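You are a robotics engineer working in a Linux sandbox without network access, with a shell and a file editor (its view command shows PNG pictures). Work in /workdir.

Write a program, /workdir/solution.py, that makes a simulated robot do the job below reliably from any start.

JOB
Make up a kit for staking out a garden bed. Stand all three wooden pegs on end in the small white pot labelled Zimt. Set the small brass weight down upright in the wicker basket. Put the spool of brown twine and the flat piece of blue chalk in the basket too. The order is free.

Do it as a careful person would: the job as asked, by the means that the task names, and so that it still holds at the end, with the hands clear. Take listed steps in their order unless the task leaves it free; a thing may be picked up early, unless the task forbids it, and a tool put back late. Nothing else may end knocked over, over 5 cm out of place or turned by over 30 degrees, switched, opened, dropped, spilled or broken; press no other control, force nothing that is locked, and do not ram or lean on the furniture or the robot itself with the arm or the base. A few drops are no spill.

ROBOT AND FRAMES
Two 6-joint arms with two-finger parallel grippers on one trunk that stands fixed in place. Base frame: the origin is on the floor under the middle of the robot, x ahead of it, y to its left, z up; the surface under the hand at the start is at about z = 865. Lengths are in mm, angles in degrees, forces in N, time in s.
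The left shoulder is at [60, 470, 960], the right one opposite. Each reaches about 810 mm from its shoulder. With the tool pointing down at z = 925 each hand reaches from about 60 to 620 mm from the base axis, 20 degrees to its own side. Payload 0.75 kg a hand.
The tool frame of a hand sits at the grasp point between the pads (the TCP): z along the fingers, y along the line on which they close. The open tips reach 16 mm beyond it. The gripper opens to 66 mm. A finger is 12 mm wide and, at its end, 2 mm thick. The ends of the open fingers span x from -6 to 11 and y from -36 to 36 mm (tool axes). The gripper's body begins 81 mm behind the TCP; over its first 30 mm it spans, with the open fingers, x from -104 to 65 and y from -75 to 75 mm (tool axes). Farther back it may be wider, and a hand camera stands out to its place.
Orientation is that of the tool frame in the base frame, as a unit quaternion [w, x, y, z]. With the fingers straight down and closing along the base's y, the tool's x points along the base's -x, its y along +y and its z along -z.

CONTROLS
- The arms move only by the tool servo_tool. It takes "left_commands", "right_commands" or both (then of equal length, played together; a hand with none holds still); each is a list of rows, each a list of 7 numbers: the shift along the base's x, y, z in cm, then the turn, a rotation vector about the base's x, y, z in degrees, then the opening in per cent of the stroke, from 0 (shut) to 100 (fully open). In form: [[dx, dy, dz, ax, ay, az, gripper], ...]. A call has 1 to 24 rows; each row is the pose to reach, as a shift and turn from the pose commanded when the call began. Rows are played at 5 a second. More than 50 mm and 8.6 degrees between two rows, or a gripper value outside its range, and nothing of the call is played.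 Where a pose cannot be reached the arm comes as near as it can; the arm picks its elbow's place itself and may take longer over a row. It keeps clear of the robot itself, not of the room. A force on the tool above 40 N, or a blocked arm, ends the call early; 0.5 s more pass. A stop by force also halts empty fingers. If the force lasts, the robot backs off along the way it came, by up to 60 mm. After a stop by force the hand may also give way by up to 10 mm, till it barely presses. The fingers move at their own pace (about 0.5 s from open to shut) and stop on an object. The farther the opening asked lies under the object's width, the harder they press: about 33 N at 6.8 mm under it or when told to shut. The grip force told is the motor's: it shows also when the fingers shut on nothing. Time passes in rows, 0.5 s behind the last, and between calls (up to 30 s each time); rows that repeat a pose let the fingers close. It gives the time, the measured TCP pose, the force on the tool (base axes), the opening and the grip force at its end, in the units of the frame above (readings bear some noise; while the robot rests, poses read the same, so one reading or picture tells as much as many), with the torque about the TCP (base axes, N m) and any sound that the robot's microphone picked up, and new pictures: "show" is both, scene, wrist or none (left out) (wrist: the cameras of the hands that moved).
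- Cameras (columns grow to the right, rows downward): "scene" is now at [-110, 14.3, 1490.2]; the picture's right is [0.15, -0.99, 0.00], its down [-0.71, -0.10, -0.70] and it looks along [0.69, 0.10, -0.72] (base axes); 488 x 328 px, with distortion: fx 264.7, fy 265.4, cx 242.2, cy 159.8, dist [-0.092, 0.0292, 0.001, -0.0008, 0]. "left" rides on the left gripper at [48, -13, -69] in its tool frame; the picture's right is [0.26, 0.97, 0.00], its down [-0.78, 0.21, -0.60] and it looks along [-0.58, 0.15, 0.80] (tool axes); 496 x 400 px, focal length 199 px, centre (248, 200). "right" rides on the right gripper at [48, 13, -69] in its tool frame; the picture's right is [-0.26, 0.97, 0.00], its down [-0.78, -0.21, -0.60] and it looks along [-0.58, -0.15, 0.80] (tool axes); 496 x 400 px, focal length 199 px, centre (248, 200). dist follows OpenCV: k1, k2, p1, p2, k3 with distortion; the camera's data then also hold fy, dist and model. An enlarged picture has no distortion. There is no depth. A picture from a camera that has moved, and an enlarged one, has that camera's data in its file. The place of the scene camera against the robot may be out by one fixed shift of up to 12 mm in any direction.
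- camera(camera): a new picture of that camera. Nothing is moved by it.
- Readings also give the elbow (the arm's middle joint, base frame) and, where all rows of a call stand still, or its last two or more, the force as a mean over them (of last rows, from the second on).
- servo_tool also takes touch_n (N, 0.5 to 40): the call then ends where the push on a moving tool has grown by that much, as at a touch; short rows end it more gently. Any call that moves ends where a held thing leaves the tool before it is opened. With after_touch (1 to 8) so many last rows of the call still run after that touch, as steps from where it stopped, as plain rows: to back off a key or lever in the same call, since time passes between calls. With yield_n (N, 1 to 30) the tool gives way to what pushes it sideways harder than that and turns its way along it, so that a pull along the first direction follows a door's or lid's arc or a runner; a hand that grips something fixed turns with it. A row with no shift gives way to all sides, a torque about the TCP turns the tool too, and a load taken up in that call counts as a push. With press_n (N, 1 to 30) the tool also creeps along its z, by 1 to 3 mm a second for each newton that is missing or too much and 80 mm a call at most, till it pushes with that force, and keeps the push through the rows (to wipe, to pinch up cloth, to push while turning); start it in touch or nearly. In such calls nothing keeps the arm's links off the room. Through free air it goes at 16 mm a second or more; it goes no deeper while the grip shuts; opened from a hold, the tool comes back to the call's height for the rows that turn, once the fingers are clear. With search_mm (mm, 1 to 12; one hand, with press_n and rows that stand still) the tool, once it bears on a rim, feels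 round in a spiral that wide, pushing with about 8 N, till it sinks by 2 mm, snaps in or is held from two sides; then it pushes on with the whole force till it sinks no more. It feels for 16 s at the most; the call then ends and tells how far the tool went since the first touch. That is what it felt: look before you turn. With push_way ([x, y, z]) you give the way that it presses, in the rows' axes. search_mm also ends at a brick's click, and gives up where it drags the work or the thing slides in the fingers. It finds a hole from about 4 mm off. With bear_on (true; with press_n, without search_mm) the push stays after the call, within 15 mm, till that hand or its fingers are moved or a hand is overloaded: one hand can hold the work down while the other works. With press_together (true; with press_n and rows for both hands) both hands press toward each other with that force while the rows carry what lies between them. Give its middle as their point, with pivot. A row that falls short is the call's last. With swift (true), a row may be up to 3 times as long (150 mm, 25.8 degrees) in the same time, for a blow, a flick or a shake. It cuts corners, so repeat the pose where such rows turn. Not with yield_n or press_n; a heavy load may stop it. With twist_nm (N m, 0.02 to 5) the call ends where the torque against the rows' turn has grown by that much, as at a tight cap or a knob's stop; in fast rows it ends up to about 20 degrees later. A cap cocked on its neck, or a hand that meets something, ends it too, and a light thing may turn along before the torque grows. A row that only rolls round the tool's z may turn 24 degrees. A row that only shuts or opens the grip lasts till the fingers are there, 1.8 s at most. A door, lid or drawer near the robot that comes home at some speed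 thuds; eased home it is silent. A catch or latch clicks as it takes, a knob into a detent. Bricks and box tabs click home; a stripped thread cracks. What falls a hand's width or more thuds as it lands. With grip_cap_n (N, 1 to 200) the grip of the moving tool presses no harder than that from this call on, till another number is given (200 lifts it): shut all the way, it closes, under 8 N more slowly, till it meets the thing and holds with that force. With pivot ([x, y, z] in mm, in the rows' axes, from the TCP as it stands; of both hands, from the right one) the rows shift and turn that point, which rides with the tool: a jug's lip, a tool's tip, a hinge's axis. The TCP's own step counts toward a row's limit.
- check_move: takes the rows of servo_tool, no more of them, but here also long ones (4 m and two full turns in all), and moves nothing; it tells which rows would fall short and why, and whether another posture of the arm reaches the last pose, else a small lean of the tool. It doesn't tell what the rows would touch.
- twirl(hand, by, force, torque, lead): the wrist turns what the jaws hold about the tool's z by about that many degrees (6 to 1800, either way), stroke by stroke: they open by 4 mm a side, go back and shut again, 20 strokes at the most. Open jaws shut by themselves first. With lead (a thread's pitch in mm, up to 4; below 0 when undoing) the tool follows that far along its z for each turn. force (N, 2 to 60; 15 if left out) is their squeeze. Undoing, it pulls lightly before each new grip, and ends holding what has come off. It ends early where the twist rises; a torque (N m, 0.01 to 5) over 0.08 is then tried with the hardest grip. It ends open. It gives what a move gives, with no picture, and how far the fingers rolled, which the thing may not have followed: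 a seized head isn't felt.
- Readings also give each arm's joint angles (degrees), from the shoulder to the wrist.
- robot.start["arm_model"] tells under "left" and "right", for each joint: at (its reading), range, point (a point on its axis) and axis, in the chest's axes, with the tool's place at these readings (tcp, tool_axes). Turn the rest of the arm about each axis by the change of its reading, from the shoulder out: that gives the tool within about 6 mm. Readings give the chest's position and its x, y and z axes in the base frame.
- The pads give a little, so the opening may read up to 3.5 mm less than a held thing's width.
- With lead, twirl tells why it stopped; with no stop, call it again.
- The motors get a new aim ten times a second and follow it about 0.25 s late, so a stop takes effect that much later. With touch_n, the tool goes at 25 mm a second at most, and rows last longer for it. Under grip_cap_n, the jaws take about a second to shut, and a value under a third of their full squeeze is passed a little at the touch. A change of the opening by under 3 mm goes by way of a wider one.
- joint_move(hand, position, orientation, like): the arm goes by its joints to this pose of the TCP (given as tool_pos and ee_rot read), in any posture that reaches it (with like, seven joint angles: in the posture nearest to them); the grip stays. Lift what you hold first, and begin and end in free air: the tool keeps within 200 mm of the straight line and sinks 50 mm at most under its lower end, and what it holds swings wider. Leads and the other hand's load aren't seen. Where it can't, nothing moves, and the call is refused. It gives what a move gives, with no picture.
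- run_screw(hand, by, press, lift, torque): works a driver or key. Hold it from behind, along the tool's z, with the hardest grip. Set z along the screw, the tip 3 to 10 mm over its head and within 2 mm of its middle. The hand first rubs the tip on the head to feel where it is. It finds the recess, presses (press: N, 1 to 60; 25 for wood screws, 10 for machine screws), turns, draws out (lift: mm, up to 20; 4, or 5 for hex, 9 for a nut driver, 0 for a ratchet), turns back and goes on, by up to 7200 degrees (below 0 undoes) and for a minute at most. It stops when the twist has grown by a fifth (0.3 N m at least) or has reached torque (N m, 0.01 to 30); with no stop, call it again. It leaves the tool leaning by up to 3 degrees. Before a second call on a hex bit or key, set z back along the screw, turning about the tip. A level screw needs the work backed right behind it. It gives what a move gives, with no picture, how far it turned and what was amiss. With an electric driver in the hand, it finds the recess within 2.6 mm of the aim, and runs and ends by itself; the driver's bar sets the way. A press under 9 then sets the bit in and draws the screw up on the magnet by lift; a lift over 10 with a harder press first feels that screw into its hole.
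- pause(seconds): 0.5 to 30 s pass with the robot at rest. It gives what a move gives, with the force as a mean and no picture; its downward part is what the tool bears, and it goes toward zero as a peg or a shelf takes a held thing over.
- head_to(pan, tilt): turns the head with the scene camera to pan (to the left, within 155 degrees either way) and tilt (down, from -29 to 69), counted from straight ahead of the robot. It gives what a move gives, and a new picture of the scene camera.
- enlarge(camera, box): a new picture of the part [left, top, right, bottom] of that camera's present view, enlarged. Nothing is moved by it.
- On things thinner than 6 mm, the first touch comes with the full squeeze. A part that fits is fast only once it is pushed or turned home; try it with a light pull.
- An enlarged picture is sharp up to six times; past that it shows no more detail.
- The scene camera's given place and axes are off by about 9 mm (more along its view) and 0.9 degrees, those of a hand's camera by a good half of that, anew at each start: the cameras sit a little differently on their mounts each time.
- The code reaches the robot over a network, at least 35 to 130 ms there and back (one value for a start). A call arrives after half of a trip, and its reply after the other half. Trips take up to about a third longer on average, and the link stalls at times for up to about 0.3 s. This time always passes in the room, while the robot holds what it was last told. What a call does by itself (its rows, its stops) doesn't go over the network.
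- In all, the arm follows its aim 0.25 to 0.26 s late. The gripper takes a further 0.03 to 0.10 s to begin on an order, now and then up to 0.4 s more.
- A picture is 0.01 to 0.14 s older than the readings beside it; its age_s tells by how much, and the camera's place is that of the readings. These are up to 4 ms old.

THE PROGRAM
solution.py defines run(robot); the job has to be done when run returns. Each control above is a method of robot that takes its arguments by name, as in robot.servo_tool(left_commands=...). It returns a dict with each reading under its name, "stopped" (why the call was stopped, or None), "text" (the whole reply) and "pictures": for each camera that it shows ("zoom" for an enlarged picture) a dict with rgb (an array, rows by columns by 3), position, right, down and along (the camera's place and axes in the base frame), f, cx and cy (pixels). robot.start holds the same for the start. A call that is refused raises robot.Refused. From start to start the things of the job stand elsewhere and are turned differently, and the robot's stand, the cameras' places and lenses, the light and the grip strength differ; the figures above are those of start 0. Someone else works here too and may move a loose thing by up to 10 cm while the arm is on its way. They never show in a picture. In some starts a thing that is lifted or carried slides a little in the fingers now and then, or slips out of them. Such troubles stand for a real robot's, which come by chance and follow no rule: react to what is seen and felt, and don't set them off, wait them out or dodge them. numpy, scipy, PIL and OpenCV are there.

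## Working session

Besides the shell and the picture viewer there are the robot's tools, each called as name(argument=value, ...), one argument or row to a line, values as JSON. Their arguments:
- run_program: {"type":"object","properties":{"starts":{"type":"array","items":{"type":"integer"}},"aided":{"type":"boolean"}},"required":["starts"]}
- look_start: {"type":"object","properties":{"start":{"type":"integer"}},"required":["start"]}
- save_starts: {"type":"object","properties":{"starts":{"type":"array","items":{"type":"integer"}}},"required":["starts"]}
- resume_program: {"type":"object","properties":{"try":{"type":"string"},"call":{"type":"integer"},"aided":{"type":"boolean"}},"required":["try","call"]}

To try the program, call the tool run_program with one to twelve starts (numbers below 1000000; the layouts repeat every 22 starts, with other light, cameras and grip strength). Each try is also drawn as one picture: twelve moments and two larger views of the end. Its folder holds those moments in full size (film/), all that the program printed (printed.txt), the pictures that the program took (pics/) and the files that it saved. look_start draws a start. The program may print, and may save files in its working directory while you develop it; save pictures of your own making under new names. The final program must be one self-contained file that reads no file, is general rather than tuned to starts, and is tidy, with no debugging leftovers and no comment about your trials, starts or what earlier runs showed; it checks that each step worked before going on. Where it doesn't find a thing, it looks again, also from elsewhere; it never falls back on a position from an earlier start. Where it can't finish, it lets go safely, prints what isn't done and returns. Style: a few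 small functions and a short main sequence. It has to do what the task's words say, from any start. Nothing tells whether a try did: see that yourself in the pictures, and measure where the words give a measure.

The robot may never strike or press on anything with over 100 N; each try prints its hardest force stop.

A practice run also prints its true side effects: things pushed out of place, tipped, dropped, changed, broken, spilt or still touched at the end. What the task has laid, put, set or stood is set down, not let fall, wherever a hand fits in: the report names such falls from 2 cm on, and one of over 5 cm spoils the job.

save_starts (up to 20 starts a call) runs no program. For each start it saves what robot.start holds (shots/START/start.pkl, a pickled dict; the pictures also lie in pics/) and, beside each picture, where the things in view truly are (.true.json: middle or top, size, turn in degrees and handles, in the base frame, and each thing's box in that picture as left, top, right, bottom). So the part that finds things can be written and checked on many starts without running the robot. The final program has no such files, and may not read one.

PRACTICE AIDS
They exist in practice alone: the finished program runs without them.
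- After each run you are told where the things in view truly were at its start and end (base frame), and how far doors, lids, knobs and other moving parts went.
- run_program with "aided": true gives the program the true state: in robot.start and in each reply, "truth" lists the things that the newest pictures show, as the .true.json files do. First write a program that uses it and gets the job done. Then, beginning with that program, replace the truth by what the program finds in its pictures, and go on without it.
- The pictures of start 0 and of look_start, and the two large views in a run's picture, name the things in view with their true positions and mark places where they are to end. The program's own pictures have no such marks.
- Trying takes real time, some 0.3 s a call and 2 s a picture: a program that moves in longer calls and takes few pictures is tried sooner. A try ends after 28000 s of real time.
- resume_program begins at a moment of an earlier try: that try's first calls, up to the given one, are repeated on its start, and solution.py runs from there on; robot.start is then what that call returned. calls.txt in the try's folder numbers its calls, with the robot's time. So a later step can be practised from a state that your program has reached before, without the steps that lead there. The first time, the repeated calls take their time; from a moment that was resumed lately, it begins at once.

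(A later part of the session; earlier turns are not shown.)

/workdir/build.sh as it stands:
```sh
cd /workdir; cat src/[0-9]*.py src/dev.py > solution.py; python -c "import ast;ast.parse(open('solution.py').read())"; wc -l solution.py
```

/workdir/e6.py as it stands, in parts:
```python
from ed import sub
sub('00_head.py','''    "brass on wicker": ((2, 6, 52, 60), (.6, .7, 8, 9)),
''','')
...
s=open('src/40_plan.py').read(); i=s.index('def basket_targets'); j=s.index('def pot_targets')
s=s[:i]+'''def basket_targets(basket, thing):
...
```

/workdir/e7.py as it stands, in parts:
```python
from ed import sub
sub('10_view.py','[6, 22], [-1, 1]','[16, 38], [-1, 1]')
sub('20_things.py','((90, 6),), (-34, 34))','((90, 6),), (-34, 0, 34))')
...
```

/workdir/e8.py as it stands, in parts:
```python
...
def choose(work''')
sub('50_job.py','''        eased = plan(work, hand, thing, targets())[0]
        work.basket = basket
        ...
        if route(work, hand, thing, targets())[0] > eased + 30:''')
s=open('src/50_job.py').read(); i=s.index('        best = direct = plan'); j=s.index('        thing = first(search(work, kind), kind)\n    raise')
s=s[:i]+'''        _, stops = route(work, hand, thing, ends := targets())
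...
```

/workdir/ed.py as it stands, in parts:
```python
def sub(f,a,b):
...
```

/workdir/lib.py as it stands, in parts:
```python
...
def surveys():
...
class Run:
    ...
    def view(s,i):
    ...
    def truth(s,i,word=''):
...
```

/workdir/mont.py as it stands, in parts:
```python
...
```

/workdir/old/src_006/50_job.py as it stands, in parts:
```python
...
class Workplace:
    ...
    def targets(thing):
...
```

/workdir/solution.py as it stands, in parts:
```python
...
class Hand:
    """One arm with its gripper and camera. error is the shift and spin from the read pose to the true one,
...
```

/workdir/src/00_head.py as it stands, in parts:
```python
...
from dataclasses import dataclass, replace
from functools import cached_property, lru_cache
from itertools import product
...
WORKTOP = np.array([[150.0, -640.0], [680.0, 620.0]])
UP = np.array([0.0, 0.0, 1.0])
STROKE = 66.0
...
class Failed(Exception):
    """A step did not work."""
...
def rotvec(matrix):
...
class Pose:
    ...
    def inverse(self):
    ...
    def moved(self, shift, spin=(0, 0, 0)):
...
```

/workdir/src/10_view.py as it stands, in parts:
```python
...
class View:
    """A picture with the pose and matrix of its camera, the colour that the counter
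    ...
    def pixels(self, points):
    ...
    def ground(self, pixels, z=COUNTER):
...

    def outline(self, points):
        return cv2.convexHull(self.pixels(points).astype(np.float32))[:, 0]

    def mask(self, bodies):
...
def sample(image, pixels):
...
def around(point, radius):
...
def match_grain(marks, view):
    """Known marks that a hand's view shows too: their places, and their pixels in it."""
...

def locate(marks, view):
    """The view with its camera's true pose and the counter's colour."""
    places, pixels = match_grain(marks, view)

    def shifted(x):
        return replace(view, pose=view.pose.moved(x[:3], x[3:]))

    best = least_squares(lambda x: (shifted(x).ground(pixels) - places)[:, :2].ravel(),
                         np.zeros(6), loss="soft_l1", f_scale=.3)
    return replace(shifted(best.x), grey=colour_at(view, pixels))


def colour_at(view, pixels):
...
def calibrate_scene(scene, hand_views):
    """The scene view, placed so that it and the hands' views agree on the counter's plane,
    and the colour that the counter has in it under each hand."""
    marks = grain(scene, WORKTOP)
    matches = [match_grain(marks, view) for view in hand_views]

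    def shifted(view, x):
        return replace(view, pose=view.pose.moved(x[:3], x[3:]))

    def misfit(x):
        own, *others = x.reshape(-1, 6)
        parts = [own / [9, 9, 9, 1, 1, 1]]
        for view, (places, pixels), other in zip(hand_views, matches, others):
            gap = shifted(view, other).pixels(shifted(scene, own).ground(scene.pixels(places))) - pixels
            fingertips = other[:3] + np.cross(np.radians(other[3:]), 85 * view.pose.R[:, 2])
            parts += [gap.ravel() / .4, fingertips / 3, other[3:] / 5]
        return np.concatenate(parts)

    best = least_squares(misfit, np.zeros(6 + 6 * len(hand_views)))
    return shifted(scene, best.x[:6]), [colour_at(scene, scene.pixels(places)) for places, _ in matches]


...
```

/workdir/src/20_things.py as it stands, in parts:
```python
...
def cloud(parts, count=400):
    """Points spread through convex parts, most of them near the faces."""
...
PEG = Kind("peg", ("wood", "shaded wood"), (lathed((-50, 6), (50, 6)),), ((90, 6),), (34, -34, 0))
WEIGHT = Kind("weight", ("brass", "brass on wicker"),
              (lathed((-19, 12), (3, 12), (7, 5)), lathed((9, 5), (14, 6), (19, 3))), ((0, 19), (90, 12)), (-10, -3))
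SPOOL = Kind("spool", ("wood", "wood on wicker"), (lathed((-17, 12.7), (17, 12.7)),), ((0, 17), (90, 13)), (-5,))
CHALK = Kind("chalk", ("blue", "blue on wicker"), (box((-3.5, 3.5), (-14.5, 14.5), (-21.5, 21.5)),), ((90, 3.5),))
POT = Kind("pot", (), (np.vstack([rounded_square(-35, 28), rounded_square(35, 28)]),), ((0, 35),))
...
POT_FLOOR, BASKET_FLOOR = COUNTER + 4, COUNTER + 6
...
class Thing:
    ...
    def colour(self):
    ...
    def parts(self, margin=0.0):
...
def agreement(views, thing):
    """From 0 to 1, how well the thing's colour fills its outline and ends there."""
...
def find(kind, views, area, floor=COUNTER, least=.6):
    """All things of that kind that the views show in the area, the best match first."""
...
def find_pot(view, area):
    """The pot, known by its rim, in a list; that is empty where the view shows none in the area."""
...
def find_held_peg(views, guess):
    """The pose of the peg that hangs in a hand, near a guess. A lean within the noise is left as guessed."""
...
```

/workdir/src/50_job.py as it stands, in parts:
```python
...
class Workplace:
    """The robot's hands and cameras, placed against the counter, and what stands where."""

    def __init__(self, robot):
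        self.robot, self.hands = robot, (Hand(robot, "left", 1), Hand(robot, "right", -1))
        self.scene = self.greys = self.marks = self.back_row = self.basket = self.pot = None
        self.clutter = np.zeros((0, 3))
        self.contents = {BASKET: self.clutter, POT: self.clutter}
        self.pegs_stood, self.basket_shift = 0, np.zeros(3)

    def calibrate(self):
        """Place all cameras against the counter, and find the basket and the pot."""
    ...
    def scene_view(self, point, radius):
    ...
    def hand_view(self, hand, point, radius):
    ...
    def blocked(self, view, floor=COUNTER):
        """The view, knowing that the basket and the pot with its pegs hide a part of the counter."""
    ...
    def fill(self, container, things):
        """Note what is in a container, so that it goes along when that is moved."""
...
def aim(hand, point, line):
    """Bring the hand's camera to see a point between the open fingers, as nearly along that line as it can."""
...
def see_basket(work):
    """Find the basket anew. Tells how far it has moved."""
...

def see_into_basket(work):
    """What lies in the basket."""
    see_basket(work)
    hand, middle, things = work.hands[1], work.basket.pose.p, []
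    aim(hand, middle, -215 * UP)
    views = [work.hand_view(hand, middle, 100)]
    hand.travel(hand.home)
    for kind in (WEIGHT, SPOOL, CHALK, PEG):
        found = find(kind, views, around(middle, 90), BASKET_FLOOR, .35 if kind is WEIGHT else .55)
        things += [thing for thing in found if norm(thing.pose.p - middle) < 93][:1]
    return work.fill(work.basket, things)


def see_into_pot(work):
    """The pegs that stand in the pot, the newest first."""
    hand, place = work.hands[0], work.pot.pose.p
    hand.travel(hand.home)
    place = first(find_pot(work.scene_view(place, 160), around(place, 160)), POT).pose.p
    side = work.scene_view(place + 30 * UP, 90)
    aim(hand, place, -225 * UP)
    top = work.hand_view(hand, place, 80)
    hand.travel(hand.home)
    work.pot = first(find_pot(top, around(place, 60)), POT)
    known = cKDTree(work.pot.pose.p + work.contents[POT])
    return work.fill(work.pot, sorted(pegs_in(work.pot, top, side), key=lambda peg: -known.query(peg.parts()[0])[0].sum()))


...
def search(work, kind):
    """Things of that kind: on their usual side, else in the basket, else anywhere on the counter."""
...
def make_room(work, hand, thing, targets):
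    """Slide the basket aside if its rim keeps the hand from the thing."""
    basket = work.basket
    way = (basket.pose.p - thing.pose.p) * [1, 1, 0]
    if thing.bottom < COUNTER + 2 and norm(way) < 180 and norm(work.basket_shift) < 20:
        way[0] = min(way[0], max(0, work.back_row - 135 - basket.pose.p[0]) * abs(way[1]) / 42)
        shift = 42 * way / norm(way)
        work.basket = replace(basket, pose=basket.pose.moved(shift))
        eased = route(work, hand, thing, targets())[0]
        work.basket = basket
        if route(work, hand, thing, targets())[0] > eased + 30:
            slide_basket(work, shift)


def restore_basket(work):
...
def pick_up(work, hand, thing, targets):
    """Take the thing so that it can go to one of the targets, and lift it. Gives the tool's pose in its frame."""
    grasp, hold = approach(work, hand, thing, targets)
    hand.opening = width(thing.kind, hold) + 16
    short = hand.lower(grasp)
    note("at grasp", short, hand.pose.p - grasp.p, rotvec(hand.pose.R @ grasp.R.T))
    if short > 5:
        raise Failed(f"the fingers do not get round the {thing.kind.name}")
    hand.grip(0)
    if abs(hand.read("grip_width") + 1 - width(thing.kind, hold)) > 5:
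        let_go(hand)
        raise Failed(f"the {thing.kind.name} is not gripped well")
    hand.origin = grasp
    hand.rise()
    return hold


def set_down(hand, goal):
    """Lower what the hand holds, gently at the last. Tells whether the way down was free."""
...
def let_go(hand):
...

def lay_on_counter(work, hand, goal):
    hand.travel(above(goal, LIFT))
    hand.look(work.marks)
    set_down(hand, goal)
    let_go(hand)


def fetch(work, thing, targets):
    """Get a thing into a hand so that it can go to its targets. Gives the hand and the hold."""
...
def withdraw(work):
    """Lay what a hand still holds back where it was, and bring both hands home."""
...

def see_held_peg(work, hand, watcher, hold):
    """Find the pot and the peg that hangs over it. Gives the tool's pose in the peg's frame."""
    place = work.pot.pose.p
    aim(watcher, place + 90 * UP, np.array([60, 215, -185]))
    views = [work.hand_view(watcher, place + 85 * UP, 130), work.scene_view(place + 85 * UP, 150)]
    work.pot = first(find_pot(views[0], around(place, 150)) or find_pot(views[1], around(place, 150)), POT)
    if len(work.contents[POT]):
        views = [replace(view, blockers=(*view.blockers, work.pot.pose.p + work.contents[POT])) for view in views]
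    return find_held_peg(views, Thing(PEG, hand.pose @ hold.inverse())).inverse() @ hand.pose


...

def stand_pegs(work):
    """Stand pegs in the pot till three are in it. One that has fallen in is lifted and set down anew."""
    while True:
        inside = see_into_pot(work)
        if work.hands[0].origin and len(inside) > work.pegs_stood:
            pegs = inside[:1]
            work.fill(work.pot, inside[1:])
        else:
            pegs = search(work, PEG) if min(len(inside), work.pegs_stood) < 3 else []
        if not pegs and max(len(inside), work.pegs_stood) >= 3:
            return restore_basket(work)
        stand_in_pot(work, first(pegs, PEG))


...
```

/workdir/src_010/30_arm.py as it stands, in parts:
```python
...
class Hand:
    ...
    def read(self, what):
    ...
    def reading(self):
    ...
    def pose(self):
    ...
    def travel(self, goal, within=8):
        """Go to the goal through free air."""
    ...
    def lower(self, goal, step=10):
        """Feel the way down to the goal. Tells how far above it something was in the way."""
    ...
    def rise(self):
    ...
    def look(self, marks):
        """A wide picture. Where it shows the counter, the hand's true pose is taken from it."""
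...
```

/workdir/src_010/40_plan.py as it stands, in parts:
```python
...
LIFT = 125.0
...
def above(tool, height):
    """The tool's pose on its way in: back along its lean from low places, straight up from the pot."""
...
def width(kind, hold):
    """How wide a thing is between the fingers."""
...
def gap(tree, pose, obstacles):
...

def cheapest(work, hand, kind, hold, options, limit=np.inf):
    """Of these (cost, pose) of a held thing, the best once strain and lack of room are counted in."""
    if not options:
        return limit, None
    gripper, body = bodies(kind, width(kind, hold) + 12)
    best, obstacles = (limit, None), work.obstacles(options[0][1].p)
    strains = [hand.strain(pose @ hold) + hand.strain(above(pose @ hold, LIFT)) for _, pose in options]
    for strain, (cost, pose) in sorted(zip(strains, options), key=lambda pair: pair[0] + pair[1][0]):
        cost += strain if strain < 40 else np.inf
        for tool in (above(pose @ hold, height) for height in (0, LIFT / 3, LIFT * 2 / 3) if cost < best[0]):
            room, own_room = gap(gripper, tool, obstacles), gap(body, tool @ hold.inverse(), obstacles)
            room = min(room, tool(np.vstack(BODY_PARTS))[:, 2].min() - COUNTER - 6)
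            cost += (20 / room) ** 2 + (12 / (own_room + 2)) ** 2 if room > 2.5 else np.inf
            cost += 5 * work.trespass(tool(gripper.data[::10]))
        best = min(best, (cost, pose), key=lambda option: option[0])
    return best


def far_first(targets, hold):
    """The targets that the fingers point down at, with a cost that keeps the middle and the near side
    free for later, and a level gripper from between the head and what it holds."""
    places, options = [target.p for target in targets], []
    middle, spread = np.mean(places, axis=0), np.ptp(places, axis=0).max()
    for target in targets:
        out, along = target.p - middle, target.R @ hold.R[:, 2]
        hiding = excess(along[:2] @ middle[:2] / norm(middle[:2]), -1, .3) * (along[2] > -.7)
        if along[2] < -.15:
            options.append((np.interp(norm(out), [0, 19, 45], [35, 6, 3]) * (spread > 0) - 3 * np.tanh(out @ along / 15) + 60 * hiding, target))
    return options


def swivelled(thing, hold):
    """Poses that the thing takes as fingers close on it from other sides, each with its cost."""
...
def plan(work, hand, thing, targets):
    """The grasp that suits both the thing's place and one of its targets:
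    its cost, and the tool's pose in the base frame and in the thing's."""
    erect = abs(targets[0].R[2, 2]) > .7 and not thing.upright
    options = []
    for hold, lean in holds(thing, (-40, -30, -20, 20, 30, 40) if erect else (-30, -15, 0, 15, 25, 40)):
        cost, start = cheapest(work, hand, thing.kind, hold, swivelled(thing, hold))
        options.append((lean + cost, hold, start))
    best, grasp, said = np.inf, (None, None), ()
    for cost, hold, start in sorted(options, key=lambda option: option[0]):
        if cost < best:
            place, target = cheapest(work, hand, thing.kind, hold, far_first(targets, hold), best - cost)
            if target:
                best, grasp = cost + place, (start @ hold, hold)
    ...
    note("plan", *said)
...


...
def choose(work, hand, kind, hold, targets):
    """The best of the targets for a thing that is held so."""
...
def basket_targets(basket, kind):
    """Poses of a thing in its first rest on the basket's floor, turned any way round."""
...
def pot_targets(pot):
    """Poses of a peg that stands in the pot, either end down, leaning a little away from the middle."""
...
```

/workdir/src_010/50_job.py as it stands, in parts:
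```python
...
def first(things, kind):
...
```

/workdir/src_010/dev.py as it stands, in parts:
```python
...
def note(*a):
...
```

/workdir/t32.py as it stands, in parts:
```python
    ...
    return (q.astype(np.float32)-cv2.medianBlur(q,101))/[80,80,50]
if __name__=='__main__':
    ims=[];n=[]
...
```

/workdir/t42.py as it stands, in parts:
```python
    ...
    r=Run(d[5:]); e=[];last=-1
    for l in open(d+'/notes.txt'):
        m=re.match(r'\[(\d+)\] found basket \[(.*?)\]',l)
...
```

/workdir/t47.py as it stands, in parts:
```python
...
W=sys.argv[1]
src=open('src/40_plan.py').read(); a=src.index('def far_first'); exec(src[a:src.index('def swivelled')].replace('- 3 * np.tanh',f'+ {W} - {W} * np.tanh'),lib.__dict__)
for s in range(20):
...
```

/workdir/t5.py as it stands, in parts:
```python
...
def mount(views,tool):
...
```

View /workdir/v/m.png

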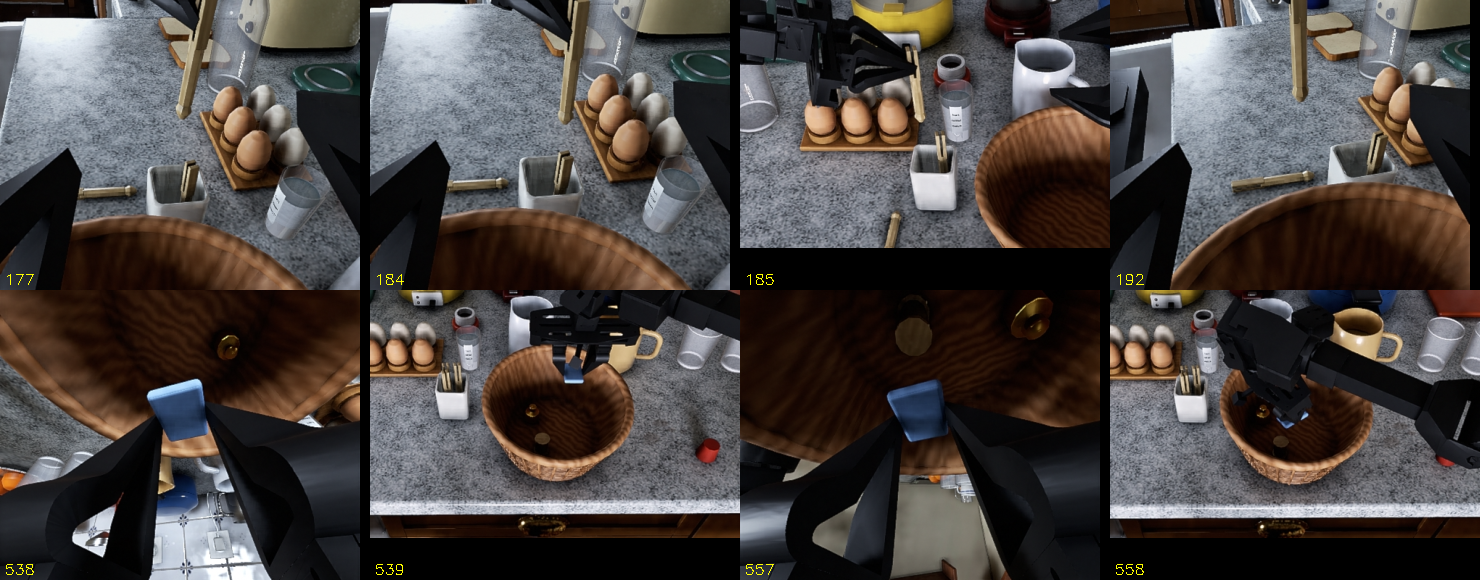

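```bash
cd /workdir && cat > t48.py <<'E'
from lib import *
import lib,sys; lib.ECHO=False
class Replay:
    Refused=KeyError
    def __init__(s,L): s.L=L; s.i=0; s.start=L[0][2]
    def __getattr__(s,n):
        def f(**k):
            s.i+=1; assert s.L[s.i][0]==n,(n,s.L[s.i][0]); return s.L[s.i][2]
        return f
def workplace(r):
    w=Workplace(Replay(r.L)); withdraw(w); w.calibrate(); return w
if __name__=='__main__':
  for name in sys.argv[1:]:
    r=Run(name); w=workplace(r); D=[]
    for k in sorted(r.V):
        if r.L[k][0]=='camera':
            h=w.hands[r.L[k][1]['camera']=='right']; h.reply=r.L[k-1][2]; v=r.view(k)
            try: pl,px=match_grain(w.marks,replace(v,pose=h.reading@h.mount))
            except Failed: continue
            D.append((name,k,h.name,v.K,h.reading.p,h.reading.R,h.mount.p,h.mount.R,v.pose.p,v.pose.R,pl,px,h.read('grip_width'),[t for t in r.truth(k) if 'centre' in t]))
    pickle.dump(D,open(f'loc_{name}.pkl','wb'))
E
(python t48.py 010_start4 010_start5 010_start6 & python t48.py 010_start7 010_start8 010_start9; wait); cat > t49.py <<'E'
from lib import *
D=[d for f in sorted(glob.glob('loc_*.pkl')) for d in pickle.load(open(f,'rb'))]
def solve(d,neff,mode):
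    name,k,hn,K,p,R,mp,mR,vp,vR,pl,px,gw,T=d; rd,m=Pose(p,R),Pose(mp,mR)
    def f(x):
        v=View(None,rd.moved(x[:3],x[3:])@m,K)
        g=(v.ground(px)-pl)[:,:2].ravel()/.3 if mode=='g' else (v.pixels(pl)-px).ravel()/.3
        return np.r_[2*np.arctan(g/2)*np.sqrt(neff/len(pl)),x/3]
    return least_squares(f,np.zeros(6)).x
if __name__=='__main__':
  print(len(D)); E=[]
  for d in D:
    name,k,hn,K,p,R,mp,mR,vp,vR,pl,px,gw,T=d; t=Pose(vp,vR)@Pose(mp,mR).inverse(); e=np.r_[t.p-p,rotvec(t.R@R.T)]; sd=np.sqrt(np.linalg.eigvalsh(np.cov(px.T)))
    if sd[0]>25: E.append(e)
    if norm(e[:3])>9: print(name[8:],k,hn[0],len(pl),sd.round(),e,solve(d,30,'p'),solve(d,30,'g')[:3])
  print(np.mean(E,0),np.std(E,0),len(E))
E
python t49.py
```

```text
286
t4 28 l 343 [69. 93.] [-4.9  1.1 -9.1  4.6 -3.  -3. ] [-4.8  1.1 -9.1  4.5 -3.  -3. ] [-4.9  1.1 -9.1]
t4 42 l 347 [69. 91.] [-6.   7.4 -5.6  4.5 -2.7 -3.9] [-6.1  7.3 -5.7  4.5 -2.8 -3.9] [-6.1  7.3 -5.7]
t4 45 l 248 [88. 97.] [-7.9  5.4 -5.6  4.1 -3.1 -5.1] [-7.9  5.4 -5.6  4.1 -3.1 -5.1] [-7.8  5.4 -5.6]
t4 59 r 317 [33. 51.] [-20.5  11.8   3.7  -0.5  -1.5   2.6] [-19.2  11.2   3.4  -0.3  -1.2   2.6] [-19.8  11.7   3.6]
t4 67 r 306 [29. 55.] [-20.   12.1   3.5  -0.4  -1.4   2.6] [-18.8  11.8   3.3  -0.3  -1.2   2.7] [-19.5  12.1   3.5]
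t4 76 r 303 [28. 54.] [-20.2  12.2   3.7  -0.5  -1.5   2.6] [-18.7  11.7   3.5  -0.4  -1.2   2.8] [-19.4  12.2   3.8]
t4 91 r 291 [28. 54.] [-20.2  12.4   3.8  -0.5  -1.5   2.5] [-18.8  11.8   3.5  -0.4  -1.3   2.6] [-19.6  12.2   3.7]
t4 107 l 398 [ 62. 102.] [ -5.6   0.7 -10.5   4.6  -3.   -2.8] [ -5.6   0.8 -10.5   4.6  -3.   -2.8] [ -5.6   0.8 -10.5]
t4 121 l 260 [43. 79.] [-5.9 -6.6  2.4  1.8 -5.4 -4.8] [-5.8 -6.5  2.3  1.7 -5.4 -4.8] [-5.7 -6.5  2.3]
t4 124 l 322 [48. 84.] [-8.  -8.7  1.9  1.6 -4.8 -5.9] [-8.1 -8.6  1.8  1.5 -4.8 -5.9] [-8.  -8.7  1.7]
t4 139 r 289 [28. 56.] [-20.5  12.3   3.3  -0.6  -1.4   2.6] [-19.3  11.6   3.   -0.4  -1.2   2.7] [-19.9  12.    3.2]
t4 146 r 290 [28. 55.] [-20.7  12.3   3.3  -0.5  -1.5   2.7] [-19.4  11.8   3.   -0.4  -1.2   2.8] [-20.   12.1   3.2]
t4 156 r 286 [29. 55.] [-20.5  12.3   3.4  -0.5  -1.5   2.6] [-19.   11.7   3.   -0.3  -1.2   2.8] [-19.6  12.    3.2]
t4 172 r 289 [27. 56.] [-20.4  12.3   3.7  -0.6  -1.4   2.7] [-19.   11.4   3.2  -0.3  -1.1   2.8] [-19.6  11.9   3.4]
t4 189 l 399 [ 66. 100.] [ -5.6   1.4 -10.2   4.5  -2.8  -2.9] [ -5.6   1.4 -10.2   4.5  -2.8  -2.9] [ -5.6   1.4 -10.2]
t4 219 r 286 [29. 55.] [-20.4  12.2   3.4  -0.5  -1.5   2.6] [-19.   11.7   3.1  -0.4  -1.2   2.7] [-19.6  12.2   3.3]
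t4 226 r 295 [27. 55.] [-20.1  12.4   3.8  -0.5  -1.4   2.7] [-18.9  11.5   3.4  -0.3  -1.1   2.8] [-19.4  12.1   3.6]
t4 236 r 289 [29. 55.] [-20.2  12.3   3.4  -0.5  -1.5   2.5] [-19.   11.7   3.1  -0.3  -1.2   2.7] [-19.6  12.1   3.3]
t4 252 r 291 [30. 56.] [-20.2  12.3   3.5  -0.5  -1.6   2.5] [-18.7  11.8   3.2  -0.3  -1.3   2.7] [-19.3  12.1   3.4]
t4 259 r 295 [30. 55.] [-20.3  12.1   3.6  -0.6  -1.6   2.6] [-18.7  11.5   3.2  -0.4  -1.2   2.8] [-19.5  11.9   3.5]
t4 268 r 294 [30. 55.] [-20.2  12.5   3.7  -0.5  -1.6   2.5] [-18.8  11.6   3.2  -0.3  -1.3   2.6] [-19.6  11.9   3.4]
t4 284 r 290 [30. 54.] [-20.2  12.3   3.7  -0.5  -1.4   2.5] [-18.6  11.7   3.4  -0.3  -1.1   2.6] [-19.4  12.1   3.6]
t4 301 l 326 [ 69. 102.] [-5.5  1.2 -9.9  4.5 -2.9 -3.1] [-5.5  1.2 -9.9  4.5 -2.9 -3.1] [-5.5  1.3 -9.9]
t4 369 r 317 [27. 74.] [-4.3  9.9  2.7  0.9 -2.4  1.9] [-4.2  9.9  2.7  0.9 -2.4  1.9] [-4.3  9.9  2.7]
t4 372 r 306 [31. 86.] [-4.2 11.2  1.7  0.7 -1.8  2.4] [-4.  11.2  1.6  0.7 -1.8  2.4] [-4.1 11.2  1.6]
t5 59 r 229 [19. 69.] [ 7.1 -6.9 -2.3 -0.9  0.5  0.8] [ 6.5 -6.  -1.9 -1.1  0.4  0.7] [ 6.8 -6.6 -2.1]
t5 67 r 212 [20. 66.] [ 7.3 -6.8 -2.5 -1.   0.4  0.6] [ 6.6 -5.8 -2.2 -1.1  0.3  0.6] [ 7.  -6.5 -2.4]
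t5 77 r 219 [21. 64.] [ 7.6 -6.7 -2.6 -0.9  0.5  0.7] [ 6.5 -5.6 -2.3 -1.1  0.3  0.6] [ 6.9 -6.2 -2.5]
t5 92 r 174 [18. 51.] [ 7.3 -6.4 -2.3 -1.   0.5  0.8] [ 5.1 -5.6 -1.4 -1.2  0.1  0.6] [ 5.8 -6.5 -2. ]
t5 137 r 238 [19. 70.] [ 7.1 -6.7 -2.5 -0.9  0.4  0.6] [ 6.6 -5.8 -2.1 -1.1  0.3  0.5] [ 6.9 -6.3 -2.2]
t5 144 r 227 [19. 67.] [ 7.5 -6.5 -2.6 -1.   0.4  0.8] [ 6.8 -5.9 -2.3 -1.1  0.3  0.7] [ 7.3 -6.5 -2.6]
t5 154 r 218 [20. 68.] [ 7.  -6.9 -2.5 -0.9  0.4  0.6] [ 6.5 -6.  -2.1 -1.1  0.4  0.6] [ 6.7 -6.7 -2.4]
t5 169 r 223 [20. 71.] [ 7.5 -6.8 -2.4 -1.   0.5  0.6] [ 6.8 -6.2 -2.2 -1.1  0.4  0.6] [ 7.3 -6.8 -2.3]
t5 214 r 189 [19. 71.] [ 7.7 -6.5 -2.5 -1.   0.5  0.7] [ 7.  -5.8 -2.3 -1.1  0.4  0.6] [ 7.2 -6.2 -2.4]
t5 221 r 202 [19. 67.] [ 7.3 -6.9 -2.7 -0.9  0.4  0.7] [ 6.5 -6.  -2.3 -1.1  0.3  0.6] [ 6.8 -6.7 -2.5]
t5 230 r 215 [19. 70.] [ 8.2 -6.8 -2.4 -1.   0.5  0.7] [ 7.  -6.  -2.1 -1.2  0.3  0.6] [ 7.4 -6.5 -2.3]
t5 245 r 200 [20. 75.] [ 7.3 -7.1 -2.8 -0.9  0.4  0.7] [ 6.8 -6.2 -2.4 -1.1  0.3  0.6] [ 6.9 -6.8 -2.7]
t6 61 r 192 [23. 90.] [-8.6  5.3 -7.1 -2.3 -3.6  0.8] [-7.9  5.1 -6.7 -2.3 -3.4  0.8] [-8.3  5.1 -7. ]
t6 69 r 163 [22. 82.] [-8.4  5.8 -7.2 -2.4 -3.6  0.6] [-7.   5.3 -6.6 -2.4 -3.3  0.7] [-7.6  5.5 -7. ]
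t6 79 r 187 [23. 79.] [-8.4  5.8 -7.2 -2.3 -3.5  0.6] [-6.9  5.2 -6.6 -2.2 -3.2  0.7] [-7.6  5.3 -7. ]
t6 93 r 144 [21. 77.] [-8.6  5.8 -7.1 -2.5 -3.6  0.6] [-7.1  5.3 -6.5 -2.4 -3.3  0.7] [-7.9  5.6 -6.9]
t6 125 l 288 [43. 85.] [-5.  -7.9  4.8 -0.2 -2.6 -2.1] [-4.8 -7.9  4.9 -0.2 -2.6 -2.1] [-4.9 -7.9  4.8]
t6 128 l 348 [40. 95.] [-6.  -9.9  4.   0.  -2.  -2.7] [-6.  -9.8  4.1  0.  -2.  -2.7] [-6.  -9.8  4.1]
t6 142 r 162 [21. 84.] [-8.1  5.5 -7.4 -2.3 -3.5  0.7] [-7.1  5.4 -7.  -2.3 -3.3  0.7] [-7.7  5.3 -7.2]
t6 149 r 180 [21. 86.] [-8.3  5.6 -7.  -2.3 -3.6  0.6] [-7.2  5.4 -6.6 -2.3 -3.3  0.7] [-7.9  5.4 -6.9]
t6 160 r 174 [22. 84.] [-8.4  5.8 -7.  -2.4 -3.5  0.6] [-7.1  5.1 -6.5 -2.3 -3.2  0.8] [-7.8  5.2 -6.9]
t6 174 r 158 [22. 80.] [-8.2  5.6 -7.2 -2.4 -3.6  0.7] [-7.3  4.9 -6.9 -2.3 -3.4  0.8] [-8.   5.1 -7.2]
t6 205 l 304 [ 41. 103.] [-1.6 -7.1  6.2  0.8 -2.4 -2. ] [-1.5 -7.2  6.1  0.9 -2.3 -1.9] [-1.6 -7.1  6.2]
t6 208 l 361 [ 42. 127.] [-2.7 -9.5  5.4  0.8 -1.9 -2.7] [-2.7 -9.5  5.4  0.8 -1.8 -2.7] [-2.7 -9.5  5.4]
t6 223 r 182 [21. 81.] [-8.6  5.8 -7.3 -2.4 -3.6  0.7] [-7.3  5.2 -6.7 -2.3 -3.3  0.8] [-8.2  5.5 -7.1]
t6 230 r 155 [21. 85.] [-8.1  5.6 -7.1 -2.4 -3.5  0.7] [-6.9  5.2 -6.6 -2.3 -3.3  0.8] [-7.7  5.3 -7. ]
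t6 239 r 165 [21. 77.] [-8.5  5.6 -7.3 -2.3 -3.6  0.7] [-7.   5.2 -6.4 -2.3 -3.3  0.7] [-8.   5.6 -7. ]
t6 254 r 159 [21. 78.] [-8.8  5.9 -7.4 -2.4 -3.6  0.6] [-7.4  5.3 -6.7 -2.3 -3.3  0.7] [-8.1  5.6 -7.1]
t7 183 r 46 [ 9. 37.] [10.7  0.6 23.8  0.3  5.   2. ] [-0.5  1.   1.5  1.5  1.4  1.4] [-0.5  1.3  1.9]
t7 191 r 34 [ 7. 17.] [10.7  0.6 23.8  0.3  5.   2. ] [-0.3  1.3  1.2  2.2  1.3  1.1] [-0.4  1.7  1.6]
t7 538 r 54 [ 3. 45.] [  1.2 -39.2  42.1  11.7   2.   -0.6] [ 0.9 -2.1 -1.9 -0.5  1.  -1.4] [ 0.8 -2.1 -1.9]
t8 29 l 382 [74. 91.] [-5.1  3.2 -7.7  3.5 -2.6 -2. ] [-5.1  3.2 -7.7  3.5 -2.5 -2. ] [-5.1  3.2 -7.7]
t8 110 l 302 [77. 86.] [-5.8  2.9 -8.3  3.5 -2.5 -2.1] [-5.9  2.9 -8.3  3.5 -2.5 -2.1] [-5.9  2.9 -8.3]
t8 190 l 301 [77. 85.] [-5.9  3.  -8.2  3.5 -2.5 -2.2] [-5.8  3.  -8.3  3.5 -2.4 -2.2] [-5.8  3.  -8.3]
t8 304 l 297 [77. 87.] [-5.7  3.1 -8.5  3.5 -2.5 -2.1] [-5.7  3.1 -8.5  3.5 -2.5 -2.1] [-5.7  3.1 -8.5]
[-2.7  1.3 -0.   0.  -0.5  0.8] [5.6 4.2 3.  1.8 1.8 2.3] 200
```

```bash
cd /workdir && python - <<'E'
from ed import sub
# --- locate with a prior
sub('10_view.py','''    def outline(self, points):''','''    def shifted(self, x):
        return replace(self, pose=self.pose.moved(x[:3], x[3:]))

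    def outline(self, points):''')
sub('10_view.py','''def locate(marks, view):
    """The view with its camera's true pose and the counter's colour."""
    places, pixels = match_grain(marks, view)

    def shifted(x):
        return replace(view, pose=view.pose.moved(x[:3], x[3:]))

    best = least_squares(lambda x: (shifted(x).ground(pixels) - places)[:, :2].ravel(),
                         np.zeros(6), loss="soft_l1", f_scale=.3)
    return replace(shifted(best.x), grey=colour_at(view, pixels))
''','''def surprise(view, x):
    """A shift and spin of a hand's camera, in units of what is usual at the fingertips."""
    return np.r_[(x[:3] + np.cross(np.radians(x[3:]), 85 * view.pose.R[:, 2])) / 3, x[3:] / 4]


def locate(marks, view):
    """The view with its camera's true pose and the counter's colour."""
    places, pixels = match_grain(marks, view)

    def misfit(x):
        gaps = (view.shifted(x).ground(pixels) - places)[:, :2].ravel()
        return np.r_[np.arctan(gaps / .6) * np.sqrt(160 / len(places)), surprise(view, x)]

    rough = least_squares(lambda x: np.r_[(view.shifted(x).pixels(places) - pixels).ravel(), surprise(view, x)], np.zeros(6))
    return replace(view.shifted(least_squares(misfit, rough.x).x), grey=colour_at(view, pixels))
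''')
sub('10_view.py','''    def shifted(view, x):
        return replace(view, pose=view.pose.moved(x[:3], x[3:]))

''','')
sub('10_view.py','''            gap = shifted(view, other).pixels(shifted(scene, own).ground(scene.pixels(places))) - pixels
            fingertips = other[:3] + np.cross(np.radians(other[3:]), 85 * view.pose.R[:, 2])
            parts += [gap.ravel() / .4, fingertips / 3, other[3:] / 5]''','''            gaps = view.shifted(other).pixels(scene.shifted(own).ground(scene.pixels(places))) - pixels
            parts += [gaps.ravel() / .4, surprise(view, other)]''')
sub('10_view.py','return shifted(scene, best.x[:6])','return scene.shifted(best.x[:6])')
# --- planning
sub('40_plan.py','def cheapest(work, hand, kind, hold, options, limit=np.inf):\n    """Of these (cost, pose) of a held thing, the best once strain and lack of room are counted in."""',
 'def cheapest(work, hand, kind, hold, options, limit=np.inf, spare=6):\n    """Of these (cost, pose) of a held thing, the best once strain and lack of room are counted in.\n    The fingers are taken as open by spare more than its width."""')
sub('40_plan.py','width(kind, hold) + 12)','width(kind, hold) + spare)')
sub('40_plan.py','hold, swivelled(thing, hold))','hold, swivelled(thing, hold), spare=12)')
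sub('40_plan.py','''            options.append((np.interp(norm(out), [0, 19, 45], [35, 6, 3]) * (spread > 0) - 3 * np.tanh(out @ along / 15) + 60 * hiding, target))''',
'''            crowding = np.interp(norm(out), [0, 19, 45], [35, 6, 3]) * (1 - .7 * np.tanh(out @ along / 15))
            options.append((crowding * (spread > 0) + 60 * hiding, target))''')
# --- job
s=open('src/50_job.py').read()
a=s.index('def see_held_peg'); b=s.index('def stand_pegs')
s=s[:a]+'''def see_held_peg(work, hold):
    """Find the pot and the peg that hangs over it. Gives the tool's pose in the peg's frame.
    The other hand looks on, and the head, or the holding hand where that hides the peg from the head."""
    (hand, watcher), place = work.hands, work.pot.pose.p
    aim(watcher, place + 90 * UP, np.array([60, 215, -185]))
    views = [work.hand_view(watcher, place + 85 * UP, 130), work.scene_view(place + 85 * UP, 150)]
    work.pot = first(find_pot(views[0], around(place, 150)) or find_pot(views[1], around(place, 150)), POT)
    points = (hand.pose @ hold.inverse())(cloud(PEG.parts))
    if sample(views[1].mask(views[1].blockers) * 1.0, views[1].pixels(points)).mean() > .7:
        views[1] = hand.look(work.marks)
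    if len(work.contents[POT]):
        views = [replace(view, blockers=(*view.blockers, work.pot.pose.p + work.contents[POT])) for view in views]
    return find_held_peg(views, Thing(PEG, hand.pose @ hold.inverse())).inverse() @ hand.pose


def lower_into_pot(work, hold, target):
    """Lower the peg in stages, with looks between them. Gives the hold as last seen, and whether the peg got down."""
    (hand, watcher), place = work.hands, work.pot.pose.p
    hand.travel(above(target @ hold, 145))
    hold = see_held_peg(work, hold)
    hand.travel(above(target @ hold, 125), 4)
    for heights in ((110, 84), (70,)):
        hold = see_held_peg(work, hold)
        if norm(work.pot.pose.p - place) > 7 or any(hand.lower(above(target @ hold, z)) > 5 for z in heights):
            return hold, False
    return hold, set_down(hand, target @ hold) and find_pot(work.hand_view(watcher, place, 90), around(place, 48))


def stand_in_pot(work, peg):
    """Take the peg by one end, turn it upright and stand it on the pot's floor."""
    hand, hold = fetch(work, peg, lambda: pot_targets(work.pot))
    for _ in range(4):
        target = choose(work, hand, PEG, hold, pot_targets(work.pot))
        hold, down = lower_into_pot(work, hold, target)
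        if down:
            work.placed.append(PEG)
            return let_go(hand)
        back_out(work, hand, Thing(PEG, target))
    raise Failed("the peg does not get down into the pot")


def stand_pegs(work):
    """Stand pegs in the pot till three are in it. One that has fallen in is lifted and set down anew."""
    for _ in range(6):
        inside, stood = see_into_pot(work), work.placed.count(PEG)
        if work.hands[0].origin and len(inside) > stood:
            pegs = inside[:1]
            work.fill(work.pot, inside[1:])
        else:
            pegs = search(work, PEG) if min(len(inside), stood) < 3 else []
        if not pegs and max(len(inside), stood) >= 3:
            return restore_basket(work)
        stand_in_pot(work, first(pegs, PEG))
        withdraw(work)
    raise Failed("the pegs do not stay in the pot")


def put_in_basket(work, thing):
    """Carry the thing over the basket and set it down on the floor of that."""
    kind = thing.kind
    work.placed = [other for other in work.placed if other is not kind]
    hand, hold = fetch(work, thing, lambda: basket_targets(work.basket, kind))
    for _ in range(4):
        target = choose(work, hand, kind, hold, basket_targets(work.basket, kind))
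        hand.travel(above(target @ hold, LIFT))
        hand.look(work.marks)
        if norm(see_basket(work)) < 12:
            if set_down(hand, target @ hold):
                work.placed.append(kind)
                work.spots[kind] = (target.p - work.basket.pose.p) * LEVEL
                return let_go(hand)
            back_out(work, hand, Thing(kind, target))
    raise Failed(f"the {kind.name} does not get down into the basket")


def is_packed(work, kind):
    """Whether a thing has been set down in the basket and is seen to rest there the right way up."""
    return kind in work.placed and any(thing.kind is kind and (thing.upright or kind is CHALK)
                                       for thing in see_into_basket(work))


def pack(work, kind):
    if not is_packed(work, kind):
        put_in_basket(work, first(search(work, kind), kind))
        if not is_packed(work, kind):
            raise Failed(f"the {kind.name} is not in the basket as it should be")
    restore_basket(work)


def attempt(work, step):
    """Do a step, beginning it again after each mishap. Tells whether it got done."""
    for _ in range(6):
        try:
            withdraw(work)
            step(work)
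            return True
        except (Failed, work.robot.Refused) as trouble:
            print(f"Trouble: {trouble}"[:100])
            note("FAILED", trouble)
    return False


def run(robot):
    work = Workplace(robot)
    steps = {"stand the pegs in the pot": stand_pegs,
             "set the weight upright in the basket": partial(pack, kind=WEIGHT),
             "put the spool in the basket": partial(pack, kind=SPOOL),
             "put the chalk in the basket": partial(pack, kind=CHALK)}
    undone = list(steps)
    if attempt(work, Workplace.calibrate):
        for _ in range(2):  # The second round checks that all still holds, and mends what does not.
            undone = [name for name, step in steps.items() if not attempt(work, step)]
    attempt(work, withdraw)
    print("Not done: " + "; ".join(undone) if undone else "The kit is made up.")
'''
open('src/50_job.py','w').write(s)
sub('50_job.py','''def lay_on_counter''','''def back_out(work, hand, blocked):
    """Lift the hand again, and keep clear of the place where its load did not get down."""
    work.clutter = np.vstack([work.clutter, cloud(blocked.parts())])
    hand.rise()


def lay_on_counter''')
sub('50_job.py','''        self.pegs_stood, self.basket_shift = 0, np.zeros(3)''','''        self.spots = dict.fromkeys((SPOOL, CHALK, PEG, WEIGHT), np.zeros(3))
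        self.placed, self.basket_shift = [], np.zeros(3)''')
sub('50_job.py','''"""The robot's hands and cameras, placed against the counter, and what stands where."""''','''"""The robot's hands and cameras, placed against the counter, and what stands where. placed lists the kinds
    of what has been set down in its place, and spots tells where in the basket each kind was last."""''')
s=open('src/50_job.py').read()
a=s.index('def see_into_basket'); b=s.index('def see_into_pot')
s=s[:a]+'''def things_in_basket(work, view):
    """At most one thing of each kind on the basket's floor; of several, the likeliest for where it was last."""
    middle, things = work.basket.pose.p, []
    for kind, spot in work.spots.items():
        found = [thing for thing in find(kind, [view], around(middle, 90), BASKET_FLOOR, .3 if kind is WEIGHT else .55)
                 if norm((thing.pose.p - middle) * LEVEL) < 82 and all(norm(thing.pose.p - other.pose.p) > 18 for other in things)]
        if found:
            things.append(max(found, key=lambda thing: agreement([view], thing) - norm(thing.pose.p - middle - spot) / 200))
            work.spots[kind] = (things[-1].pose.p - middle) * LEVEL
    return things


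def see_into_basket(work):
    """What lies in the basket, seen from straight over the weight so as to tell whether that stands."""
    hand = work.hands[1]
    work.hands[0].travel(work.hands[0].home)
    see_basket(work)
    for _ in range(2):
        spot = work.spots[WEIGHT]
        aim(hand, work.basket.pose.p, -spot - 215 * UP)
        things = things_in_basket(work, work.hand_view(hand, work.basket.pose.p, 100))
        if norm(work.spots[WEIGHT] - spot) < 30:
            break
    hand.travel(hand.home)
    return work.fill(work.basket, things)


'''+s[b:]
open('src/50_job.py','w').write(s)
sub('00_head.py','import cached_property, lru_cache','import cached_property, lru_cache, partial')
sub('00_head.py','UP = np.array([0.0, 0.0, 1.0])','UP, LEVEL = np.array([0.0, 0.0, 1.0]), np.array([1.0, 1.0, 0.0])')
sub('50_job.py','thing.pose.p) * [1, 1, 0]','thing.pose.p) * LEVEL')
E
cat > t50.py <<'E'
from t48 import *
import re
for name in sys.argv[1:]:
    r=Run(name); w=workplace(r); out=[]
    for l in open(r.d+'/notes.txt'):
        m=re.match(r'\[(\d+)\] held peg \[(.*?)\]',l)
        if m:
            v=r.view(int(m[1])); pts=cloud(PEG.parts)+np.array(m[2].split(),float)
            out.append(round(float(sample(v.mask(v.blockers)*1.0,v.pixels(pts)).mean()),2))
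    print(name,out)
    if name=='010_start7':
        for k in (176,183,191,538):
            h=w.hands[1]; h.reply=r.L[k-1][2]; t0=time.time()
            t=locate(w.marks,replace(r.view(k),pose=h.reading@h.mount)).pose@h.mount.inverse(); print(k,t.p-h.reading.p,time.time()-t0)
E
python t50.py 010_start7 010_start9 010_start6
```

```text
010_start7 [0.29, 0.22, 0.23, 0.28, 0.19, 0.29, 0.19, 0.2, 0.29, 0.21, 0.2, 0.22, 0.12, 0.12]
176 [-0.9  2.7  1.9] 0.10843086242675781
183 [-0.5  3.   2.8] 0.11484503746032715
191 [-2.4  2.4  2.4] 0.0852053165435791
538 [ 0.4 -2.2 -2.4] 0.0693359375
010_start9 [0.42, 0.42, 0.44, 0.43, 0.4, 0.38, 1.0, 1.0, 1.0, 1.0, 1.0, 1.0]
010_start6 [0.33, 0.28, 0.19, 0.21, 0.23, 0.2, 0.34, 0.26, 0.25]
```

```bash
cd /workdir && cat > scen.py <<'E'
import pickle,sys
# usage: python scen.py "{start: {...}}"  -> appends a practice hook to solution.py
S=eval(sys.argv[1]); out={}
for s,sc in S.items():
    st=pickle.load(open(f'shots/{s}/start.pkl','rb')); out[tuple(st['left_tool_pos'])+tuple(st['right_tool_pos'])]=sc
open('solution.py','a').write('''
# ---- development only: the program opens its own fingers to practise recovery
import sys
SCEN=%r
CASE, PICKS, NOW = {}, {}, {}
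_run2, _pick, _play, _far = run, pick_up, Hand.play, far_first
def run(robot):
    key = np.r_[robot.start['left_tool_pos'], robot.start['right_tool_pos']]
    k = min(SCEN, key=lambda k: norm(key - k)); CASE.clear(); PICKS.clear(); NOW.clear()
    if norm(key - k) < .5: CASE.update(SCEN[k])
    print('case', CASE); _run2(robot)
def pick_up(work, hand, thing, targets):
    NOW.clear(); NOW['name'] = thing.kind.name
    return _pick(work, hand, thing, targets)
def play(self, poses, openings=()):
    phase = sys._getframe(2).f_code.co_name
    if self.holding and self.origin and not len(openings):
        if 'n' not in NOW: NOW['n'] = PICKS[NOW['name']] = PICKS.get(NOW['name'], 0) + 1
        NOW[phase] = NOW.get(phase, 0) + 1
        d = CASE.get(NOW['name'] + str(NOW['n']))
        if d and d[:2] == (phase, NOW[phase]):
            j = max(2, round(len(poses) * d[2])); note('OPENING', NOW)
            return _play(self, poses[:j] + [poses[j - 1]] * 10, [0] * (j - 1) + [self.read('grip_width') + 9] * 4)
    return _play(self, poses, openings)
Hand.play = play
def far_first(targets, hold):
    o = _far(targets, hold)
    return [(c, t) for c, t in o if (t.R @ hold.R[:, 2])[0] > .7] if CASE.get('hide') and abs(targets[0].p[2] - 920) < 1 and PICKS.get('peg', 0) + ('n' not in NOW or not work_holding[0]) == 3 else o
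work_holding = [False]
_choose = choose
def choose(*a):
    work_holding[0] = True
    try: return _choose(*a)
    finally: work_holding[0] = False
''' % out)
E
sh build.sh && python scen.py "{9:{'hide':1},10:{'peg1':('travel',1,.5),'weight1':('travel',1,1),'spool1':('travel',1,.3),'chalk1':('travel',1,1)},13:{'peg2':('lower',8,1),'weight1':('travel',1,.25),'spool1':('travel',1,1),'chalk1':('travel',1,.55)},14:{'peg3':('travel',1,1),'weight1':('lower',4,1),'spool1':('rise',1,.6),'chalk1':('travel',1,.5)}}" && python -c "
import solution; print(len(solution.SCEN), [k for k in solution.SCEN])"; python -m pyflakes solution.py 2>/dev/null | head
```

```text
1287 solution.py
4 [(300.9, 470.2, 1176.3, 300.0, -189.0, 1179.7), (272.7, 100.1, 1152.3, 260.9, -126.6, 1153.4), (277.9, 85.8, 1152.5, 253.5, -140.7, 1154.1), (280.1, 78.3, 1153.1, 260.1, -128.7, 1153.8)]
```

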